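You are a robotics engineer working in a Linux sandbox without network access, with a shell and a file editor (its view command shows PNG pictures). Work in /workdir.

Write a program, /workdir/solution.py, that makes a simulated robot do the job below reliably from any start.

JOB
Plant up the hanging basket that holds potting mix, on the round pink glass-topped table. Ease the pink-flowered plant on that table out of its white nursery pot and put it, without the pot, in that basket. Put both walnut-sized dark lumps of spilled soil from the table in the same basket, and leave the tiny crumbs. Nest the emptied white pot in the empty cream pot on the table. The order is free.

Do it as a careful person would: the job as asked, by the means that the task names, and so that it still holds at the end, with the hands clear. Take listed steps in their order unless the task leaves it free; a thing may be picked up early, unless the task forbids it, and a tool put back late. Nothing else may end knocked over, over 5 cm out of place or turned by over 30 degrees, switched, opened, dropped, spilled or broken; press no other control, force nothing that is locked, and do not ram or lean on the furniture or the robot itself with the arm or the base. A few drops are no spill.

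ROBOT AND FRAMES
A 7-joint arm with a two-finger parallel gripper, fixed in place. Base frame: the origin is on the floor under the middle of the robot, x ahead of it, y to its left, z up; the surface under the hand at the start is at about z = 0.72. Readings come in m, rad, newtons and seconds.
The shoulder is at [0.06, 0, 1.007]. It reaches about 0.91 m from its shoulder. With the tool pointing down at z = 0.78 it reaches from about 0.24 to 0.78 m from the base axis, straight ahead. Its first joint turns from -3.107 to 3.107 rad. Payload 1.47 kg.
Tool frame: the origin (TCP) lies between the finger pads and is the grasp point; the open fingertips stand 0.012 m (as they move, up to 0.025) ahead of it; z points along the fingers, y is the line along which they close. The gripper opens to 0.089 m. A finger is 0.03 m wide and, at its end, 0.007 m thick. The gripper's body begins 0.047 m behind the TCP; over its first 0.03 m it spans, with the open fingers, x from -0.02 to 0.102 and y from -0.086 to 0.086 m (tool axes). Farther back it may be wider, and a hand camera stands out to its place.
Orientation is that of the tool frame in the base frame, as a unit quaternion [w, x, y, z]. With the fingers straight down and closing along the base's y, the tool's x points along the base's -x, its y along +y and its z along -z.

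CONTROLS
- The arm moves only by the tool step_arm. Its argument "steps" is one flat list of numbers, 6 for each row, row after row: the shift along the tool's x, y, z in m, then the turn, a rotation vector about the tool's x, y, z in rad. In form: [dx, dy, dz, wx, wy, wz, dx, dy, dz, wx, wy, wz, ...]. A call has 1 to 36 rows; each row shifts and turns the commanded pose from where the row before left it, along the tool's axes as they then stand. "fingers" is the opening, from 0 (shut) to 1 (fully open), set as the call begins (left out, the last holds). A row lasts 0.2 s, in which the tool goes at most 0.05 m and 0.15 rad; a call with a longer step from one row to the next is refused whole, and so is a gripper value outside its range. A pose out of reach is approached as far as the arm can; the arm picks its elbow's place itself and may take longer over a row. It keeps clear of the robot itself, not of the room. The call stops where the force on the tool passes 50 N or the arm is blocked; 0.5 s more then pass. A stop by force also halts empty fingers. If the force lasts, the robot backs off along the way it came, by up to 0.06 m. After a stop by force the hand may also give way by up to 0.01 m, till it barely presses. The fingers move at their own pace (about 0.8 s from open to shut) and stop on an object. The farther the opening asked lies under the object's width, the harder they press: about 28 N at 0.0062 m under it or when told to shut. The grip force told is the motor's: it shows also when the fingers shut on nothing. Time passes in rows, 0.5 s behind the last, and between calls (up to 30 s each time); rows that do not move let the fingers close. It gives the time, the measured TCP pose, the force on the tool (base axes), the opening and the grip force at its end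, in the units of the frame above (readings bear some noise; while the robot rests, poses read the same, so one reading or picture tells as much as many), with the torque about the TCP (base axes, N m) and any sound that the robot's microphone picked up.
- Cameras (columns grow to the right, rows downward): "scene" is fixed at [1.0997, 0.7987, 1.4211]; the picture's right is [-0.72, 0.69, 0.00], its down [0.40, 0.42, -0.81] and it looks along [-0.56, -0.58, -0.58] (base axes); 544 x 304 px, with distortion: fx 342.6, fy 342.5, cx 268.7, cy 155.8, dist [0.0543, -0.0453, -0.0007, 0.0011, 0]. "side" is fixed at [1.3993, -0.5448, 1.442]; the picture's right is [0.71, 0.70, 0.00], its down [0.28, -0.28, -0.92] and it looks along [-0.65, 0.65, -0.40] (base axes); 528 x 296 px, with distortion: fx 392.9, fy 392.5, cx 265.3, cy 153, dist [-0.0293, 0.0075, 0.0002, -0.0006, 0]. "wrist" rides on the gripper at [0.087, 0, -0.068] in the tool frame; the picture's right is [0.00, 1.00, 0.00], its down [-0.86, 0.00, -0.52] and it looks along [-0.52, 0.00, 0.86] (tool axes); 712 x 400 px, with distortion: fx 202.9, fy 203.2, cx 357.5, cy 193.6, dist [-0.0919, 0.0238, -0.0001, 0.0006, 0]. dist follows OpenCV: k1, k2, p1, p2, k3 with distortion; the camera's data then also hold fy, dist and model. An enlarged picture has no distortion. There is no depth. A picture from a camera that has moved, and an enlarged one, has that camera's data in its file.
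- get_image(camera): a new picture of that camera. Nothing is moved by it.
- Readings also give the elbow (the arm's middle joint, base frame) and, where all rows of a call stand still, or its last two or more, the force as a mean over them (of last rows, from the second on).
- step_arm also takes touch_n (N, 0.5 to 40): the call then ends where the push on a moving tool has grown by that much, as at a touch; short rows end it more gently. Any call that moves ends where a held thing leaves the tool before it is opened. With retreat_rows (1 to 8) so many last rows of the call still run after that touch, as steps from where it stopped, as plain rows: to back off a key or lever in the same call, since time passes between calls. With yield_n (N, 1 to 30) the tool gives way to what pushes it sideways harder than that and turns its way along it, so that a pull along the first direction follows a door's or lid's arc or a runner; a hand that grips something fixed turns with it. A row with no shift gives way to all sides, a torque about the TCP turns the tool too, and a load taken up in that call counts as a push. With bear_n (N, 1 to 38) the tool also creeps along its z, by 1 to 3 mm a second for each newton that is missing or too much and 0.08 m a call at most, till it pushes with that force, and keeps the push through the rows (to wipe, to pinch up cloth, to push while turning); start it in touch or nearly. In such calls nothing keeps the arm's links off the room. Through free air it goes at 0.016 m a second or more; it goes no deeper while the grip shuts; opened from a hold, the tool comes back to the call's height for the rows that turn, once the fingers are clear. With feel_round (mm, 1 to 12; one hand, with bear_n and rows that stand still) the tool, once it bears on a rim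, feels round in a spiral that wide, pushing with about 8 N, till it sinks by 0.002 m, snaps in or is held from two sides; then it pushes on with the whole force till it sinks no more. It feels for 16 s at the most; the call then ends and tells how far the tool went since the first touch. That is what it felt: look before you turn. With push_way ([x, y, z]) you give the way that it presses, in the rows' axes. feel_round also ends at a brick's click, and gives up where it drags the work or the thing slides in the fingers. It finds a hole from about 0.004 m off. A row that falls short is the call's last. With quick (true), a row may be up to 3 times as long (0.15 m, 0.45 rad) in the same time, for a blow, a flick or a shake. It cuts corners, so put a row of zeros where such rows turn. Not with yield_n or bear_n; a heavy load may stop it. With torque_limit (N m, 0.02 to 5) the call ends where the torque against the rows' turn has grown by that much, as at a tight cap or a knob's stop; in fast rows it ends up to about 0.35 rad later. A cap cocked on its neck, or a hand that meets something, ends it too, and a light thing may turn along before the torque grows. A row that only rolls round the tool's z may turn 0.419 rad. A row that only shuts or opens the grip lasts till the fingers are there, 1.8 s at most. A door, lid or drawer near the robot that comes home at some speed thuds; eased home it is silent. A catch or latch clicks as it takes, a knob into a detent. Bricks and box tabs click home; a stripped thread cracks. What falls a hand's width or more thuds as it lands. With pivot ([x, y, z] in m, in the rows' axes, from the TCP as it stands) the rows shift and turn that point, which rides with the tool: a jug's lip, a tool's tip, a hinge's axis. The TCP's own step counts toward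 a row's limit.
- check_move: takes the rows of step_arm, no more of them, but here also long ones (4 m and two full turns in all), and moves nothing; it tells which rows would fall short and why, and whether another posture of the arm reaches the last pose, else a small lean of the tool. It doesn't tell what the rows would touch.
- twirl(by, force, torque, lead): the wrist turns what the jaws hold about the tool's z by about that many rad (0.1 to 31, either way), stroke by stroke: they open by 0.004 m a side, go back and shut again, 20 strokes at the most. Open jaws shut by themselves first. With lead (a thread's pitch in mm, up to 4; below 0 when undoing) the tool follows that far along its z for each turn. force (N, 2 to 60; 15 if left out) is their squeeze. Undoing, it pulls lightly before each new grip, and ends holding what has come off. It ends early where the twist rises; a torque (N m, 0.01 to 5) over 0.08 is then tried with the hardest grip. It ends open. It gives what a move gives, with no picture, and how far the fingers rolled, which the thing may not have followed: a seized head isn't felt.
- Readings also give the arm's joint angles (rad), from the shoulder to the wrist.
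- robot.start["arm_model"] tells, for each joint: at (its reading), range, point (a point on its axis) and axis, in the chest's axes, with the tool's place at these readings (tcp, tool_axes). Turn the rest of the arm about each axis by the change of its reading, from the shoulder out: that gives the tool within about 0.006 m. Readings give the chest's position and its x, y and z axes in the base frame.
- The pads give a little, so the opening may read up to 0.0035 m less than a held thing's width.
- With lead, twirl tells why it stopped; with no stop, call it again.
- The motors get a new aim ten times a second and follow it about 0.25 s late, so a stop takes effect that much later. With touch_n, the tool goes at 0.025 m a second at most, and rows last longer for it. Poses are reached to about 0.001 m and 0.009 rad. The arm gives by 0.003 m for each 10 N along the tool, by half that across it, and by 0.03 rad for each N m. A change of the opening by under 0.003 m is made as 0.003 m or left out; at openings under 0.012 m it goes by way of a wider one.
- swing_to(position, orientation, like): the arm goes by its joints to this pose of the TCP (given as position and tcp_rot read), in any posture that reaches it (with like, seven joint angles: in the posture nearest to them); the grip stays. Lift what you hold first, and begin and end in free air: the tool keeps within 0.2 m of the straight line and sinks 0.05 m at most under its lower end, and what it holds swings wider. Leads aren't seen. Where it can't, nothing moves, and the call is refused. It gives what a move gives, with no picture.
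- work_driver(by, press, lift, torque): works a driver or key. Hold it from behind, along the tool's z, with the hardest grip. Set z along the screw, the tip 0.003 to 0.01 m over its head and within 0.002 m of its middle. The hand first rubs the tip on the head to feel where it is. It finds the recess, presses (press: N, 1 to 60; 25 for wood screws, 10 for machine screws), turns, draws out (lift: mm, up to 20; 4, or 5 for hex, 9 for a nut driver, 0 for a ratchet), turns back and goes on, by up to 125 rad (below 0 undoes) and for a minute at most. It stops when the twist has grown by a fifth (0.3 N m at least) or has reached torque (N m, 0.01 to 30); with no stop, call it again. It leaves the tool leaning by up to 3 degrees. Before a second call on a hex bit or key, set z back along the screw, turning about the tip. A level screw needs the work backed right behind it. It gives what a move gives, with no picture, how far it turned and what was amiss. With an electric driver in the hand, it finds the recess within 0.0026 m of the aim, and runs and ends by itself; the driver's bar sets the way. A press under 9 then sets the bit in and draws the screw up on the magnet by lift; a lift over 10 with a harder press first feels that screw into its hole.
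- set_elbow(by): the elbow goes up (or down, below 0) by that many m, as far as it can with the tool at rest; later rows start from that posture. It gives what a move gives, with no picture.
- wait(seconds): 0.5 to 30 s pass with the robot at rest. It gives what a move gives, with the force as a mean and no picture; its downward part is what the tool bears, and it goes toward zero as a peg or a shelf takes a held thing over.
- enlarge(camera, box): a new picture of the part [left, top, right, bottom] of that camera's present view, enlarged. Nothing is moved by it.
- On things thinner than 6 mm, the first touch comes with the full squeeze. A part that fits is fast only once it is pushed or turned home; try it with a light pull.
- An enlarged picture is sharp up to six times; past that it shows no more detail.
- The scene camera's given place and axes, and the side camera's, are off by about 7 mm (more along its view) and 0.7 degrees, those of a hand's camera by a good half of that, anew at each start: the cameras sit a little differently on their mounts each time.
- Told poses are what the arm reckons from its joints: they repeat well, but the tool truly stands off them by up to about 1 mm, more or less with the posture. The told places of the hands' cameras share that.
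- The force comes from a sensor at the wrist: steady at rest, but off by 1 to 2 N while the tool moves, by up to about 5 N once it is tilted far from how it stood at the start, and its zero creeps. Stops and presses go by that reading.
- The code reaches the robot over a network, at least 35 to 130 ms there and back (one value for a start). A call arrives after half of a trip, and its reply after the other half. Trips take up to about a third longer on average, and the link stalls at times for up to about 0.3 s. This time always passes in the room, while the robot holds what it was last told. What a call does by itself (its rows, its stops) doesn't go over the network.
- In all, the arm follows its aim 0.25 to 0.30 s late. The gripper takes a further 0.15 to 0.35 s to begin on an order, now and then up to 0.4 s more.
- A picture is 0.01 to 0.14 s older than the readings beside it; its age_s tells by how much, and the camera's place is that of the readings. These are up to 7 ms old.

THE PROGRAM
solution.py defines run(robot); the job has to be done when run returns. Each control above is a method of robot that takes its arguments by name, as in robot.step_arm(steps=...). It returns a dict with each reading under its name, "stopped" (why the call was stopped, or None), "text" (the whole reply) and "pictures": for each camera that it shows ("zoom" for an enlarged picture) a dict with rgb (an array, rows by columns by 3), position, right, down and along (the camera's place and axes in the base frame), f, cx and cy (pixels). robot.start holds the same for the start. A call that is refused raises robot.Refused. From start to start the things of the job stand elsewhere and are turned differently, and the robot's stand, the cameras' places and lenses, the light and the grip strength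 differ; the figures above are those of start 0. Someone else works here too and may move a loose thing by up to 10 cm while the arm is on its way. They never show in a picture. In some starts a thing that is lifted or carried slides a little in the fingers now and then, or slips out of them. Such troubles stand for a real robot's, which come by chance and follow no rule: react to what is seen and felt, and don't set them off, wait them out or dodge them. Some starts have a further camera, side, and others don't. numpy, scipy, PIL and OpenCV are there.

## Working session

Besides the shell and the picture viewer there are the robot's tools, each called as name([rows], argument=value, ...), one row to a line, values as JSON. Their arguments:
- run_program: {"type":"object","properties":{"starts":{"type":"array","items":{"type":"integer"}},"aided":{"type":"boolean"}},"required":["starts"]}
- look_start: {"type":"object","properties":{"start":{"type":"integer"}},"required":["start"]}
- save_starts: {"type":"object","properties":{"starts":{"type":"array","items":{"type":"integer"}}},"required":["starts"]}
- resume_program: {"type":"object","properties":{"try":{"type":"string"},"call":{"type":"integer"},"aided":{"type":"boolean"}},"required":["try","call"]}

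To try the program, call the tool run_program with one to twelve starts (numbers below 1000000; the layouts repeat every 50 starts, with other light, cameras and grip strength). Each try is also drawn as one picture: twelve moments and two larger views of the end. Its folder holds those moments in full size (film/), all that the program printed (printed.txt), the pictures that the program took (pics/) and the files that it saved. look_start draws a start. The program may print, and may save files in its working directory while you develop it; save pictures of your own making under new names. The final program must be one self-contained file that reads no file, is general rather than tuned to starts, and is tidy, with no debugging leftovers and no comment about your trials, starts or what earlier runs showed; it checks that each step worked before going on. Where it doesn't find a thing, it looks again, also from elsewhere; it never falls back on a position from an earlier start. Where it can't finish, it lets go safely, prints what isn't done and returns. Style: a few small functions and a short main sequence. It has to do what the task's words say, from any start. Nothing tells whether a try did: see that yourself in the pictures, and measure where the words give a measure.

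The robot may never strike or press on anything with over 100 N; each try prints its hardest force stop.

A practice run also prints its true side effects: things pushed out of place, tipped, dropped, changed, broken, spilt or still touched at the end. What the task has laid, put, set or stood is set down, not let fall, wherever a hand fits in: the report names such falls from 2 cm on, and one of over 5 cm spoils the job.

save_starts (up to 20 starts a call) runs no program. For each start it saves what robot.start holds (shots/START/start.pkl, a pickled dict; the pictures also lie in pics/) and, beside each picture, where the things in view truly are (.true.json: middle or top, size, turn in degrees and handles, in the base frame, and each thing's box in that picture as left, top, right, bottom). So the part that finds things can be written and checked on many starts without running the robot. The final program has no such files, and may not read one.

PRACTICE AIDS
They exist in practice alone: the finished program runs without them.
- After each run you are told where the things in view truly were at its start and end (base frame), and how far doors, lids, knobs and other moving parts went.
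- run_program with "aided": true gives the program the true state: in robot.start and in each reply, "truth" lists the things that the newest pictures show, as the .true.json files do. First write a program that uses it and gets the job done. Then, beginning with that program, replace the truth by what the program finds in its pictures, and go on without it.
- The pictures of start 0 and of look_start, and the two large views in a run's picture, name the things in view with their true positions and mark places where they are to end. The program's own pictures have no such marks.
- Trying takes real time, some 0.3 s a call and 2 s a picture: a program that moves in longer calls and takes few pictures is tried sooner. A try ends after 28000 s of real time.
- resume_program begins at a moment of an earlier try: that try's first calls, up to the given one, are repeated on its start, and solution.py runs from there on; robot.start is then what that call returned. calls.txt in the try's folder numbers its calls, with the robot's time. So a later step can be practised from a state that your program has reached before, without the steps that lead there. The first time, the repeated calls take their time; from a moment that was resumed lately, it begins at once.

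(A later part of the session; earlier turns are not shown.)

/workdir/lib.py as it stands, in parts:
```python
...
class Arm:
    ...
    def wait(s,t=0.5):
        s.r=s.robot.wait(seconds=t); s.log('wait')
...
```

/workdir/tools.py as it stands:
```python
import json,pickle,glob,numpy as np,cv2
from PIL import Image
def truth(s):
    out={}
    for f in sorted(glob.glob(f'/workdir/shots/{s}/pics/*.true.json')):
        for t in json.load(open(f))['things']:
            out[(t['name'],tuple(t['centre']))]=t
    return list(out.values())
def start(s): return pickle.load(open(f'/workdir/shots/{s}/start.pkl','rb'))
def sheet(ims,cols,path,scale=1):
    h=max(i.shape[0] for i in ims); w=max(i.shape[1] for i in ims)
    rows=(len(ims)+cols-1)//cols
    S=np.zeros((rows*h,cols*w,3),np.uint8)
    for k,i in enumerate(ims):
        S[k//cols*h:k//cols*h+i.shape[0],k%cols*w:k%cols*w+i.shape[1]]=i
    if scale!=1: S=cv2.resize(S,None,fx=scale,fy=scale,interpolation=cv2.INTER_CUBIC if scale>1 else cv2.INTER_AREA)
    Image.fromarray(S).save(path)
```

resume_program(try="runs/064_start4", call=104, aided=true)

```text
start 4: the program ran to its end; ended at 204 s after 16 calls; force stops 0; side effects: soil clod broken; pink main is still touched; pink main shoots1 is still touched; picture: runs/065_start4/film.png
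truly, at the start (base frame, m): pink calibrachoa plant middle [0.378, 0.264, 0.776], turned -45.0 degrees; planted hanging basket middle [0.644, 0.485, 0.798], turned -35.0 degrees; soil clod middle [0.585, 0.086, 0.736], turned 53.0 degrees; soil clod middle [0.49, 0.204, 0.732], turned -53.0 degrees; pink calibrachoa nursery pot middle [0.378, 0.264, 0.781], turned -165.0 degrees; spare nursery pot middle [0.672, 0.163, 0.781], turned -45.0 degrees; pink calibrachoa shoots middle [0.376, 0.327, 0.901], turned to 0.2 degrees (shut 0.0, open -50.0); plant label middle [0.382, 0.479, 0.89], turned 51.0 degrees; plant food jar lid middle [0.36, 0.499, 0.88], turned -39.0 degrees; pink calibrachoa shoots middle [0.307, 0.272, 0.874], turned to 0.2 degrees (shut 0.0, open -50.0); pink calibrachoa shoots middle [0.438, 0.26, 0.904], turned to 0.1 degrees (shut 0.0, open -50.0); pink calibrachoa shoots middle [0.384, 0.202, 0.896], turned to 0.1 degrees (shut 0.0, open -50.0); plant food jar middle [0.36, 0.499, 0.803], turned -39.0 degrees
truly, at the end (base frame, m): pink calibrachoa plant middle [0.436, 0.196, 0.769], turned -52.0 degrees; planted hanging basket middle [0.644, 0.485, 0.798], turned -35.0 degrees; soil clod middle [0.57, 0.487, 0.808], turned 179.0 degrees; soil clod middle [0.609, 0.428, 0.809], turned 9.0 degrees; pink calibrachoa nursery pot middle [0.674, 0.16, 0.82], turned 30.0 degrees; spare nursery pot middle [0.674, 0.16, 0.781], turned -41.0 degrees; pink calibrachoa shoots middle [0.493, 0.29, 0.833], turned to -22.4 degrees (shut 0.0, open -50.0); pink calibrachoa shoots middle [0.546, 0.223, 0.843], turned to -1.7 degrees (shut 0.0, open -50.0); pink calibrachoa shoots middle [0.521, 0.31, 0.777], turned to -8.3 degrees (shut 0.0, open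 -50.0); pink calibrachoa shoots middle [0.563, 0.26, 0.792], turned to -17.7 degrees (shut 0.0, open -50.0); soil crumb middle [0.305, 0.274, 0.725], turned -45.0 degrees; soil crumb middle [0.331, 0.329, 0.725], turned -32.0 degrees; soil crumb middle [0.287, 0.315, 0.724], turned -45.0 degrees; soil crumb middle [0.291, 0.348, 0.724], turned -45.0 degrees; soil crumb middle [0.3, 0.378, 0.725], turned -45.0 degrees; soil crumb middle [0.304, 0.41, 0.724], turned -45.0 degrees
truly, parts that move: pink calibrachoa shoots turns from 0 (shut) to -50 (open) degrees: 0.2 at the start, 0.2 to 0.2 on the way, 0.2 at the end; pink calibrachoa shoots turns from 0 (shut) to -50 (open) degrees: 0.2 at the start, 0.2 to 0.2 on the way, 0.2 at the end; pink calibrachoa shoots turns from 0 (shut) to -50 (open) degrees: 0.1 at the start, 0.1 to 0.1 on the way, 0.1 at the end; pink calibrachoa shoots turns from 0 (shut) to -50 (open) degrees: 0.1 at the start, 0.1 to 0.1 on the way, 0.1 at the end; pink calibrachoa shoots turns from 0 (shut) to -50 (open) degrees: -9.2 at the start, -9.2 to -9.2 on the way, -9.2 at the end; pink calibrachoa shoots turns from 0 (shut) to -50 (open) degrees: 0.2 at the start, 0.2 to 0.2 on the way, 0.2 at the end; pink calibrachoa shoots turns from 0 (shut) to -50 (open) degrees: 0.1 at the start, 0.1 to 0.1 on the way, 0.1 at the end; pink calibrachoa shoots turns from 0 (shut) to -50 (open) degrees: 0.2 at the start, 0.2 to 0.2 on the way, 0.2 at the end
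```

```bash
cd /workdir; cut -c1-200 runs/065_start4/log.txt | tail -n +2; python3 - <<'E'
from tools import *
fs=sorted(glob.glob('runs/065_start4/pics/*.png'))
fs=[[f for f in fs if 'wrist' in f][-1],[f for f in fs if 'zoom' in f][-1]]
sheet([np.array(Image.open(f).convert('RGB')) for f in fs],2,'/workdir/v/p.png',1)
E
```

```text
1 get_image pl(430 201 769 t70 y-62) bk(644 485 798 t0 y-35) cl49(570 487 809 t23 y178) cl41(609 428 809 t10 y9) pot(674 160 820 t0 y30) cr(674 160 781 t0 y-41) lab(382 479 890 t90 y51) jar(360 499 80
2 get_image sh[-14]
3 get_image sh[-14]
4 get_image sh[-14]
BALL [0.43  0.201 0.769] [0.84 0.42 0.33] branch 21
5 (368 117 842) F0,-0,-1 w89.0/0 j7 2.0  sh[-14] joints allow a turn about the tool's z of=[1.047, -6.283]
(-0.05, -0.005, 0, 25)
6 (378 152 793) F-0,-0,-0 w89.0/0 j7 1.8  sh[-14] joints allow a turn about the tool's z of=[1.222, -4.712]
(-0.02, 0.0, 0, 25)
7 (384 169 769) F-0,-1,-0 w89.0/0 j7 1.7  sh[-14] joints allow a turn about the tool's z of=[1.396, -4.712]
(-0.01, 0.015, 0, 30)
8 (397 179 764) F0,-1,-1 w89.0/0 j7 1.6  sh[-14] joints allow a turn about the tool's z of=[1.396, -4.712]
(-0.005, 0.03, 3, 36)
9 (412 188 766) F-0,-1,-0 w89.0/0 j7 1.7  sh[-14] joints allow a turn about the tool's z of=[1.222, -4.712]
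(-0.004, 0.04, 6, 42)
10 (420 192 767) F-0,-1,-1 w89.0/0 j7 1.8  sh[-14] joints allow a turn about the tool's z of=[1.222, -4.887]
(-0.004, 0.05, 8, 42)
11 (427 197 771) F-2,-3,-1 w89.0/0 j7 1.8  sh[-14] joints allow a turn about the tool's z of=[1.222, -4.887]
(-0.004, 0.06, 10, 42)
12 (436 200 774) F-4,-6,-1 w89.0/0 j7 1.9  pl(436 197 769 t71 y-56) sh[-16, -16] joints allow a turn about the tool's z of=[1.222, -5.061]
(-0.004, 0.066, 13, 42)
13 (442 204 776) F-3,-6,-2 w89.0/0 j7 2.0  sh[-22, -17] joints allow a turn about the tool's z of=[1.047, -6.283]
14 get_image sh[-22, -17]
15 enlarge sh[-22, -17] 2.11 times; it has an f, cx and cy of its own=
16 get_image sh[-22, -17]
BALL [0.436 0.196 0.769] [0.75 0.58 0.32] branch 24
```

View /workdir/v/p.png

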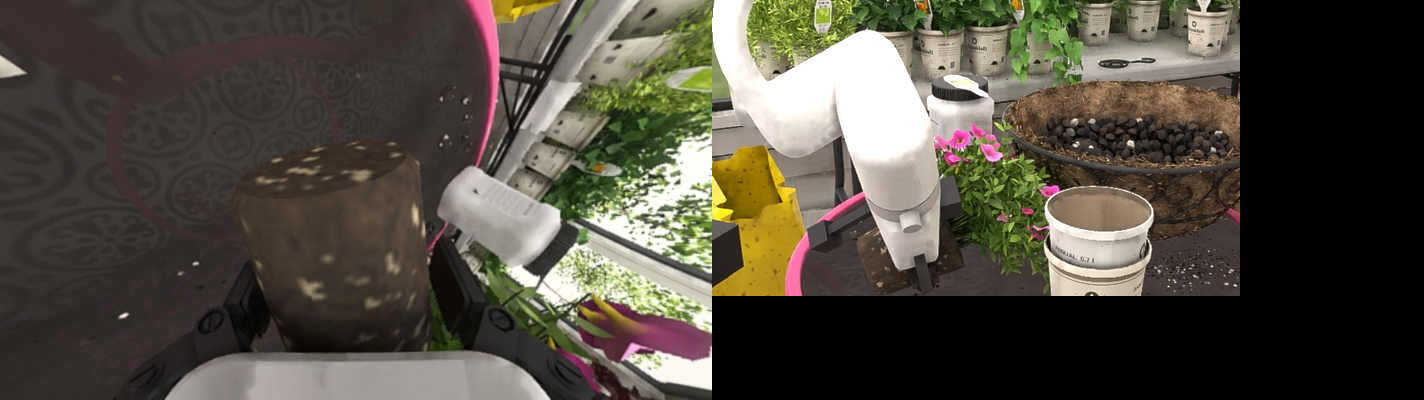

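```bash
cd /workdir
cat > solution.py <<'E'
def run(robot):
    robot.wait(seconds=1)
E
sed -n '/^4 /,/^16 /p;/^2[3-9] /p;/^3[0-7] /p' runs/064_start5/log.txt | cut -c1-100; grep -c . runs/064_start5/calls.txt; sed -n 12,17p runs/064_start5/calls.txt
```

```text
24 (532 87 943) F0,0,-0 w66.0/0 j7 1.5 
25 (532 85 806) F1,0,-1 w66.0/0 j7 1.4 
27 (532 86 745) F0,0,-0 w66.0/0 j7 1.3 
28 (532 86 745) F0,0,-0 w52.8/0 j7 1.3 
29 (532 87 745) F0,0,-0 w50.0/0 j7 1.3 
30 (532 86 745) F0,0,-0 w46.8/0 j7 1.3 
31 (532 86 745) F0,0,-0 w44.0/0 j7 1.3 
32 (532 86 745) F0,0,-0 w40.8/0 j7 1.3 
33 (532 87 746) F0,0,-0 w40.8/0 j7 1.3 
34 (532 87 745) F1,0,-0 w35.6/1 j7 1.3 
35 (532 87 745) F0,0,0 w34.4/7 j7 1.3 
36 (532 87 753) F1,0,-0 w34.4/6 j7 1.3  cl41(532 86 741 t0 y44)
37 (532 86 945) F1,0,-1 w34.4/7 j7 1.5  cl41(532 86 933 t0 y44)
94
12 18.4 s step_arm
13 19.4 s step_arm
14 20.7 s step_arm
15 21.9 s step_arm
16 24.1 s step_arm
17 26.1 s step_arm
```

resume_program(try="runs/064_start5", call=16)

```text
start 5: the program ran to its end; ended at 26 s after 1 calls; force stops 0; side effects: soil clod is still touched; picture: runs/066_start5/film.png
truly, at the start (base frame, m): pink calibrachoa plant middle [0.378, 0.193, 0.776], turned -45.0 degrees; planted hanging basket middle [0.643, 0.415, 0.798], turned -35.0 degrees; soil clod middle [0.578, 0.005, 0.736], turned 116.0 degrees; soil clod middle [0.532, 0.086, 0.732], turned 43.0 degrees; pink calibrachoa nursery pot middle [0.378, 0.193, 0.781], turned -165.0 degrees; spare nursery pot middle [0.672, 0.092, 0.781], turned -45.0 degrees; pink calibrachoa shoots middle [0.383, 0.132, 0.896], turned to 0.1 degrees (shut 0.0, open -50.0); pink calibrachoa shoots middle [0.438, 0.189, 0.904], turned to 0.1 degrees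 (shut 0.0, open -50.0); pink calibrachoa shoots middle [0.307, 0.202, 0.874], turned to 0.2 degrees (shut 0.0, open -50.0); pink calibrachoa shoots middle [0.376, 0.256, 0.901], turned to 0.2 degrees (shut 0.0, open -50.0); plant label middle [0.382, 0.409, 0.89], turned 51.0 degrees; plant food jar lid middle [0.36, 0.428, 0.88], turned -39.0 degrees
truly, at the end (base frame, m): pink calibrachoa plant middle [0.378, 0.193, 0.776], turned -45.0 degrees; planted hanging basket middle [0.643, 0.415, 0.798], turned -35.0 degrees; soil clod middle [0.578, 0.004, 0.935], turned 117.0 degrees; soil clod middle [0.532, 0.086, 0.732], turned 43.0 degrees; pink calibrachoa nursery pot middle [0.378, 0.193, 0.781], turned -165.0 degrees; spare nursery pot middle [0.672, 0.092, 0.781], turned -45.0 degrees; pink calibrachoa shoots middle [0.438, 0.189, 0.904], turned to 0.1 degrees (shut 0.0, open -50.0); pink calibrachoa shoots middle [0.383, 0.132, 0.896], turned to 0.1 degrees (shut 0.0, open -50.0); pink calibrachoa shoots middle [0.376, 0.256, 0.901], turned to 0.2 degrees (shut 0.0, open -50.0); pink calibrachoa shoots middle [0.307, 0.202, 0.874], turned to 0.2 degrees (shut 0.0, open -50.0); soil crumb middle [0.305, 0.203, 0.725], turned -45.0 degrees
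truly, parts that move: pink calibrachoa shoots turns from 0 (shut) to -50 (open) degrees: 0.1 at the start, 0.1 to 0.1 on the way, 0.1 at the end; pink calibrachoa shoots turns from 0 (shut) to -50 (open) degrees: 0.1 at the start, 0.1 to 0.1 on the way, 0.1 at the end; pink calibrachoa shoots turns from 0 (shut) to -50 (open) degrees: 0.2 at the start, 0.2 to 0.2 on the way, 0.2 at the end; pink calibrachoa shoots turns from 0 (shut) to -50 (open) degrees: 0.2 at the start, 0.2 to 0.2 on the way, 0.2 at the end
```

resume_program(try="runs/064_start5", call=37)

```text
start 5: the program ran to its end; ended at 61 s after 1 calls; force stops 0; side effects: soil clod is still touched; picture: runs/067_start5/film.png
truly, at the start (base frame, m): pink calibrachoa plant middle [0.378, 0.193, 0.776], turned -45.0 degrees; planted hanging basket middle [0.643, 0.415, 0.798], turned -35.0 degrees; soil clod middle [0.578, 0.005, 0.736], turned 116.0 degrees; soil clod middle [0.532, 0.086, 0.732], turned 43.0 degrees; pink calibrachoa nursery pot middle [0.378, 0.193, 0.781], turned -165.0 degrees; spare nursery pot middle [0.672, 0.092, 0.781], turned -45.0 degrees; pink calibrachoa shoots middle [0.383, 0.132, 0.896], turned to 0.1 degrees (shut 0.0, open -50.0); pink calibrachoa shoots middle [0.438, 0.189, 0.904], turned to 0.1 degrees (shut 0.0, open -50.0); pink calibrachoa shoots middle [0.307, 0.202, 0.874], turned to 0.2 degrees (shut 0.0, open -50.0); pink calibrachoa shoots middle [0.376, 0.256, 0.901], turned to 0.2 degrees (shut 0.0, open -50.0); plant label middle [0.382, 0.409, 0.89], turned 51.0 degrees; plant food jar lid middle [0.36, 0.428, 0.88], turned -39.0 degrees
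truly, at the end (base frame, m): pink calibrachoa plant middle [0.378, 0.193, 0.776], turned -45.0 degrees; planted hanging basket middle [0.643, 0.415, 0.798], turned -35.0 degrees; soil clod middle [0.568, 0.411, 0.808], turned -91.0 degrees; soil clod middle [0.533, 0.085, 0.932], turned 44.0 degrees; pink calibrachoa nursery pot middle [0.378, 0.193, 0.781], turned -165.0 degrees; spare nursery pot middle [0.672, 0.092, 0.781], turned -45.0 degrees; pink calibrachoa shoots middle [0.438, 0.189, 0.904], turned to 0.1 degrees (shut 0.0, open -50.0); pink calibrachoa shoots middle [0.383, 0.132, 0.896], turned to 0.1 degrees (shut 0.0, open -50.0); pink calibrachoa shoots middle [0.376, 0.256, 0.901], turned to 0.2 degrees (shut 0.0, open -50.0); pink calibrachoa shoots middle [0.307, 0.202, 0.874], turned to 0.2 degrees (shut 0.0, open -50.0); plant label middle [0.382, 0.409, 0.89], turned 51.0 degrees; plant food jar lid middle [0.36, 0.428, 0.88], turned -39.0 degrees; basket hanger cord middle [0.462, 0.427, 0.723]; plant food jar middle [0.36, 0.428, 0.803], turned -39.0 degrees
truly, parts that move: pink calibrachoa shoots turns from 0 (shut) to -50 (open) degrees: 0.1 at the start, 0.1 to 0.1 on the way, 0.1 at the end; pink calibrachoa shoots turns from 0 (shut) to -50 (open) degrees: 0.1 at the start, 0.1 to 0.1 on the way, 0.1 at the end; pink calibrachoa shoots turns from 0 (shut) to -50 (open) degrees: 0.2 at the start, 0.2 to 0.2 on the way, 0.2 at the end; pink calibrachoa shoots turns from 0 (shut) to -50 (open) degrees: 0.2 at the start, 0.2 to 0.2 on the way, 0.2 at the end
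```

```bash
cd /workdir; ls; cat b.sh; wc -l src/*
```

```text
b.sh
ball.py
com.py
e1.py
e10.py
e11.py
e12.py
e13.py
e14.py
e15.py
e16.py
e17.py
e18.py
e19.py
e2.py
e20.py
e21.py
e22.py
e23.py
e24.py
e25.py
e26.py
e27.py
e28.py
e29.py
e3.py
e30.py
e31.py
e32.py
e33.py
e34.py
e35.py
e36.py
e37.py
e38.py
e39.py
e4.py
e40.py
e41.py
e42.py
e5.py
e6.py
e7.py
e8.py
e9.py
hmap.py
kin1.py
kin2.py
kin3.py
lay.py
lib.py
mk.sh
ortho.py
pics
pics.py
place.py
pour.py
runs
shots
solution.py
src
st0.py
start0
tools.py
trial.py
trial2.py
v
#!/bin/bash
cd /workdir/src; cat "$@" > ../solution.py; python3 -m pyflakes ../solution.py 2>/dev/null | head; python3 -c "import ast;ast.parse(open('/workdir/solution.py').read())"
  234 src/a_core.py
   30 src/b_truth.py
  232 src/c_task.py
   40 src/d_debug.py
    4 src/e_params.py
   11 src/p1.py
  551 total
```

```bash
cd /workdir; cat src/a_core.py src/b_truth.py
```

```text
"""Plant up the hanging basket.

The foliage gives the fingers no hold, so the plant is unpotted as a gardener would: the pot is
tipped over the table and drawn off the root ball, which is then lifted by its sides.
"""
import cv2
import numpy as np
from scipy.optimize import least_squares
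from scipy.spatial.transform import Rotation

UP = np.array([0.0, 0.0, 1.0])
TABLE = 0.72
OPEN = 0.089
POT_FOOT, POT_RIM, POT_HEIGHT = 0.0375, 0.0535, 0.122
BALL_FOOT, BALL_TOP, BALL_HEIGHT = 0.033, 0.0455, 0.105
BASKET_RIM, BASKET_HEIGHT = 0.187, 0.155
TABLE_RADIUS = 0.32
TRAVEL = 1.04


class Setback(Exception):
    """A step did not work; it can be tried again after a new look."""


# ---------------------------------------------------------------- geometry (angles in degrees)

def unit(v):
    return v / np.linalg.norm(v)


def heading(azimuth):
    return np.array([np.cos(np.radians(azimuth)), np.sin(np.radians(azimuth)), 0.0])


def azimuth_of(v):
    return np.degrees(np.arctan2(v[1], v[0]))


def wrapped(angle):
    return (angle + 180) % 360 - 180


def turn(axis, angle):
    return Rotation.from_rotvec(np.radians(angle) * np.asarray(axis, float)).as_matrix()


def at_height(p, z):
    return np.array([p[0], p[1], z])


def apart(a, b):
    return np.hypot(a[0] - b[0], a[1] - b[1])


def tool(azimuth, pitch=0.0, roll=0.0):
    """Fingers down, then raised by pitch towards the azimuth; the camera is behind or below."""
    return turn(UP, azimuth) @ turn([0, 1, 0], 180 - pitch) @ turn(UP, roll)


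def leaning(azimuth, tilt):
    """A thing's axes (forward, left, own up) when it is tipped towards the azimuth."""
    return turn(UP, azimuth) @ turn([0, 1, 0], tilt)


def rotation_vector(matrix):
    return Rotation.from_matrix(matrix).as_rotvec()


# ---------------------------------------------------------------- arm

class Kinematics:
    def __init__(self, start):
        model = start["arm_model"]
        self.zero = np.array(model["at"])
        self.limits = np.array(model["range"])
        self.points = np.array(model["point"]) + start["chest position"]
        self.axes = np.array([unit(np.array(a)) for a in model["axis"]])
        self.tcp = np.array(model["tcp"]) + start["chest position"]
        self.frame = Rotation.from_quat(np.roll(start["tcp_rot"], -1)).as_matrix()

    def forward(self, joints):
        R, t, points, axes = np.eye(3), np.zeros(3), [], []
        turns = Rotation.from_rotvec(self.axes * (joints - self.zero)[:, None]).as_matrix()
        for step, point, axis in zip(turns, self.points, self.axes):
            points.append(R @ point + t)
            axes.append(R @ axis)
            t, R = t + R @ (point - step @ point), R @ step
        return R @ self.tcp + t, R @ self.frame, np.array(points), np.array(axes)

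    def solve(self, joints, p, R, rounds):
        joints, ease = np.array(joints, float), np.array([1, 1, 0.3, 1, 1, 1, 1])
        for _ in range(rounds):
            now, frame, points, axes = self.forward(joints)
            error = np.r_[p - now, 0.3 * rotation_vector(R @ frame.T)]
            J = np.vstack([np.cross(axes, now - points).T, 0.3 * axes.T]) * ease
            step = ease * (J.T @ np.linalg.solve(J @ J.T + 1e-4 * np.eye(6), error))
            joints += step * min(1, 0.4 / max(np.abs(step).max(), 1e-9))
        return joints, np.linalg.norm(error)

    def reaches(self, p, R):
        """Whether the pose lies well inside the range of the elbow-up arm."""
        joints = np.array([np.arctan2(p[1], p[0]), 0.4, 0, 1.7, 0, 1.05, 0])
        _, frame, _, _ = self.forward(joints)
        joints[6] = swing_and_twist(frame, R)[1]
        joints, error = self.solve(joints, p, R, 16)
        joints[6] = np.radians(wrapped(np.degrees(joints[6])))
        room = np.minimum(joints - self.limits[:, 0], self.limits[:, 1] - joints)
        return error < 0.002 and room.min() > 0.15 and room[6] > 0.45 and joints[3] > 0.75


def swing_and_twist(R0, R1):
    """The turn from R0 to R1 as a swing of the tool's z and a twist about it (rad)."""
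    normal = np.cross(R0[:, 2], R1[:, 2])
    size = np.linalg.norm(normal)
    swing = normal / max(size, 1e-9) * np.arctan2(size, R0[:, 2] @ R1[:, 2])
    return swing, rotation_vector((Rotation.from_rotvec(swing).as_matrix() @ R0).T @ R1)[2]


class Arm:
    def __init__(self, robot):
        self.robot = robot
        self.kinematics = Kinematics(robot.start)
        self.read(robot.start)

    def read(self, reply):
        self.p = np.array(reply["position"])
        self.R = Rotation.from_quat(np.roll(reply["tcp_rot"], -1)).as_matrix()
        self.joints = np.array(reply["joint angles"])
        self.force = np.array(reply["ft_force"])
        self.torque = np.array(reply["wrist_torque"])
        self.width, self.squeeze = reply["grip_width"], reply["finger_force"]

    def rows(self, poses, step, sweep):
        """Short rows through the poses; the wrist rolls the way that avoids its stop."""
        p0, R0, joints, rows = self.p, self.R, self.joints, []
        for p1, R1 in poses:
            swing, twist = swing_and_twist(R0, R1)

            def pose(s):
                swung = Rotation.from_rotvec(s * swing).as_matrix() @ R0
                return p0 + s * (p1 - p0), swung @ turn(UP, np.degrees(s * twist))

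            for s in np.linspace(0, 1, 7)[1:]:
                joints, _ = self.kinematics.solve(joints, *pose(s), 2)
            if abs(joints[6]) > np.pi + 0.1 and abs(twist) > 0.3:
                other_way = 2 * np.pi * np.sign(joints[6])
                twist, joints[6] = twist - other_way, joints[6] - other_way
            angle = np.hypot(np.linalg.norm(swing), twist)
            count = int(max(np.linalg.norm(p1 - p0) / step, angle / sweep)) + 1
            way = [pose(s) for s in np.linspace(0, 1, count + 1)]
            rows += [np.r_[Ra.T @ (pb - pa), rotation_vector(Ra.T @ Rb)]
                     for (pa, Ra), (pb, Rb) in zip(way, way[1:])]
            p0, R0 = p1, R1
        return np.array(rows)

    def follow(self, poses, step=0.04, sweep=0.13, **options):
        """Move through the poses. Returns whether a touch that was asked for ended the move."""
        rows = self.rows(poses, step, sweep)
        for first in range(0, len(rows), 36):
            reply = self.robot.step_arm(steps=rows[first:first + 36].ravel().tolist(), **options)
            self.read(reply)
            if reply["stopped"]:
                if "touch_n" in options and "changed by" in reply["stopped"]:
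                    return True
                raise Setback(reply["stopped"])
        p, R = poses[-1]
        if np.linalg.norm(self.p - p) > 0.012 or np.linalg.norm(rotation_vector(self.R.T @ R)) > 0.08:
            raise Setback("the arm fell short")
        return False

    def go(self, p, R=None, **options):
        return self.follow([(np.array(p), self.R if R is None else R)], **options)

    def grip(self, width):
        self.asked = width
        self.read(self.robot.step_arm(steps=[0.0] * 6, fingers=float(np.clip(width / OPEN, 0, 1))))

    def close_until(self, force, start, least):
        """Close in small steps till the pads press that hard; returns whether they do."""
        for width in np.arange(start, least, -0.0031):
            self.grip(width)
            if self.squeeze > force:
                return True
        return False

    def rest(self, seconds=0.5):
        self.read(self.robot.wait(seconds=seconds))

    def travel(self, p, R, **options):
        """Rise above everything on the table, cross over, and come down to the pose."""
        def above(place):
            return at_height(place * min(1, 0.66 / np.hypot(*place[:2])), max(TRAVEL, p[2]))

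        way = [(above(self.p), self.R)] if self.p[2] < TRAVEL - 0.02 else []
        self.follow(way + [(above(p), R), (p, R)], **options)


# ---------------------------------------------------------------- room for the hand

def hand_balls(width):
    """Balls (x, y, z, radius in the tool frame) that cover the hand and its camera."""
    y = width / 2
    pairs = [(0, y, 0.003, 0.016), (0, y + 0.015, -0.03, 0.02), (0, 0.03 + 0.8 * y, -0.06, 0.021)]
    return np.array(pairs + [(x, -y, z, r) for x, y, z, r in pairs] + [
        (0, 0, -0.065, 0.03), (0, 0, -0.11, 0.055), (0, 0, -0.16, 0.055), (0, 0, -0.21, 0.055),
        (0.05, 0, -0.085, 0.018), (0.087, 0, -0.075, 0.022)])


def clearance(poses, width, obstacles):
    """The least gap between the hand and upright rings (middle, radii from-to, heights from-to)."""
    balls = hand_balls(width)
    points = np.vstack([p + balls[:, :3] @ R.T for p, R in poses])
    radii, gap = np.tile(balls[:, 3], len(poses)), np.inf
    for middle, inner, outer, low, high in obstacles:
        r, z = np.linalg.norm(points[:, :2] - middle[:2], axis=1), points[:, 2] - TABLE
        out = np.array([np.maximum(inner - r if inner else -1, r - outer), np.maximum(low - z, z - high)])
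        distance = np.linalg.norm(np.maximum(out, 0), axis=0) + np.minimum(out.max(axis=0), 0)
        gap = min(gap, (distance - radii).min())
    return gap


def best_way(arm, ways, width, obstacles, enough=0.015):
    """Of (cost, poses) pairs, the reachable poses with the most room and then the least cost."""
    def rank(way):
        return way[0] - 1000 * min(clearance(way[1], width, obstacles), enough)

    for _, poses in sorted(ways, key=rank):
        if all(arm.kinematics.reaches(*pose) for pose in (poses[0], poses[-1])):
            return poses
    raise Setback("out of reach")


def backed_off(p, R, distances):
    return [(p - d * R[:, 2], R) for d in distances]


class Sight:
    def __init__(s, robot, arm):
        s.robot, s.arm = robot, arm
    def all(s, *need):
        T = {}
        for cam in ('side', 'scene', 'wrist'):
            s.robot.get_image(camera=cam)
            for t in s.robot.last['truth']: T[t['name'], tuple(t['centre'])] = t
            if need and all(sum(k[0] == n for k in T) >= c for n, c in need): break
        return list(T.values())
    def named(s, n, c=1): return [t for t in s.all((n, c)) if t['name'] == n]
    def survey(s):
        T = s.all(); g = lambda n: at_height([t for t in T if t['name'] == n][0]['centre'], TABLE)
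        return dict(basket=g('planted hanging basket'), white=g('pink calibrachoa nursery pot'), cream=g('spare nursery pot'))
    def clods(s): return [np.array(t['centre']) for t in s.named('soil clod', 2) if t['centre'][2] < 0.75]
    def pot(s, which):
        t = s.named({'white': 'pink calibrachoa nursery pot', 'cream': 'spare nursery pot'}[which])[0]
        if t['tilt'] > 15: raise RuntimeError('pot lies')
        return at_height(t['centre'], t['centre'][2] - 0.061)
    def ball(s):
        T = s.all(('pink calibrachoa plant', 1), ('pink calibrachoa shoots', 4))
        pl = [t for t in T if t['name'] == 'pink calibrachoa plant'][0]; sh = [t for t in T if t['name'] == 'pink calibrachoa shoots']
        c = np.array(pl['centre']); ax = [np.array(t['axis']) for t in sh]
        A = unit(max((np.cross(x, y) for x in ax for y in ax), key=np.linalg.norm)); A *= np.sign(A @ (np.array(sh[0]['pivot']) - c))
        t = min(sh, key=lambda t: (np.array(t['centre']) - c) @ A); d = np.array(t['pivot']) - c
        e = unit(np.cross(t['axis'], A)); br = turn(A, 20) @ (e * np.sign(e @ d)); top = unit(UP - A * A[2])
        ang = np.degrees(np.arctan2(br @ np.cross(top, A), br @ top)); log('BALL', c, np.round(A, 2), 'branch', round(ang))
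        return c - 0.0525 * A, A, ang
```

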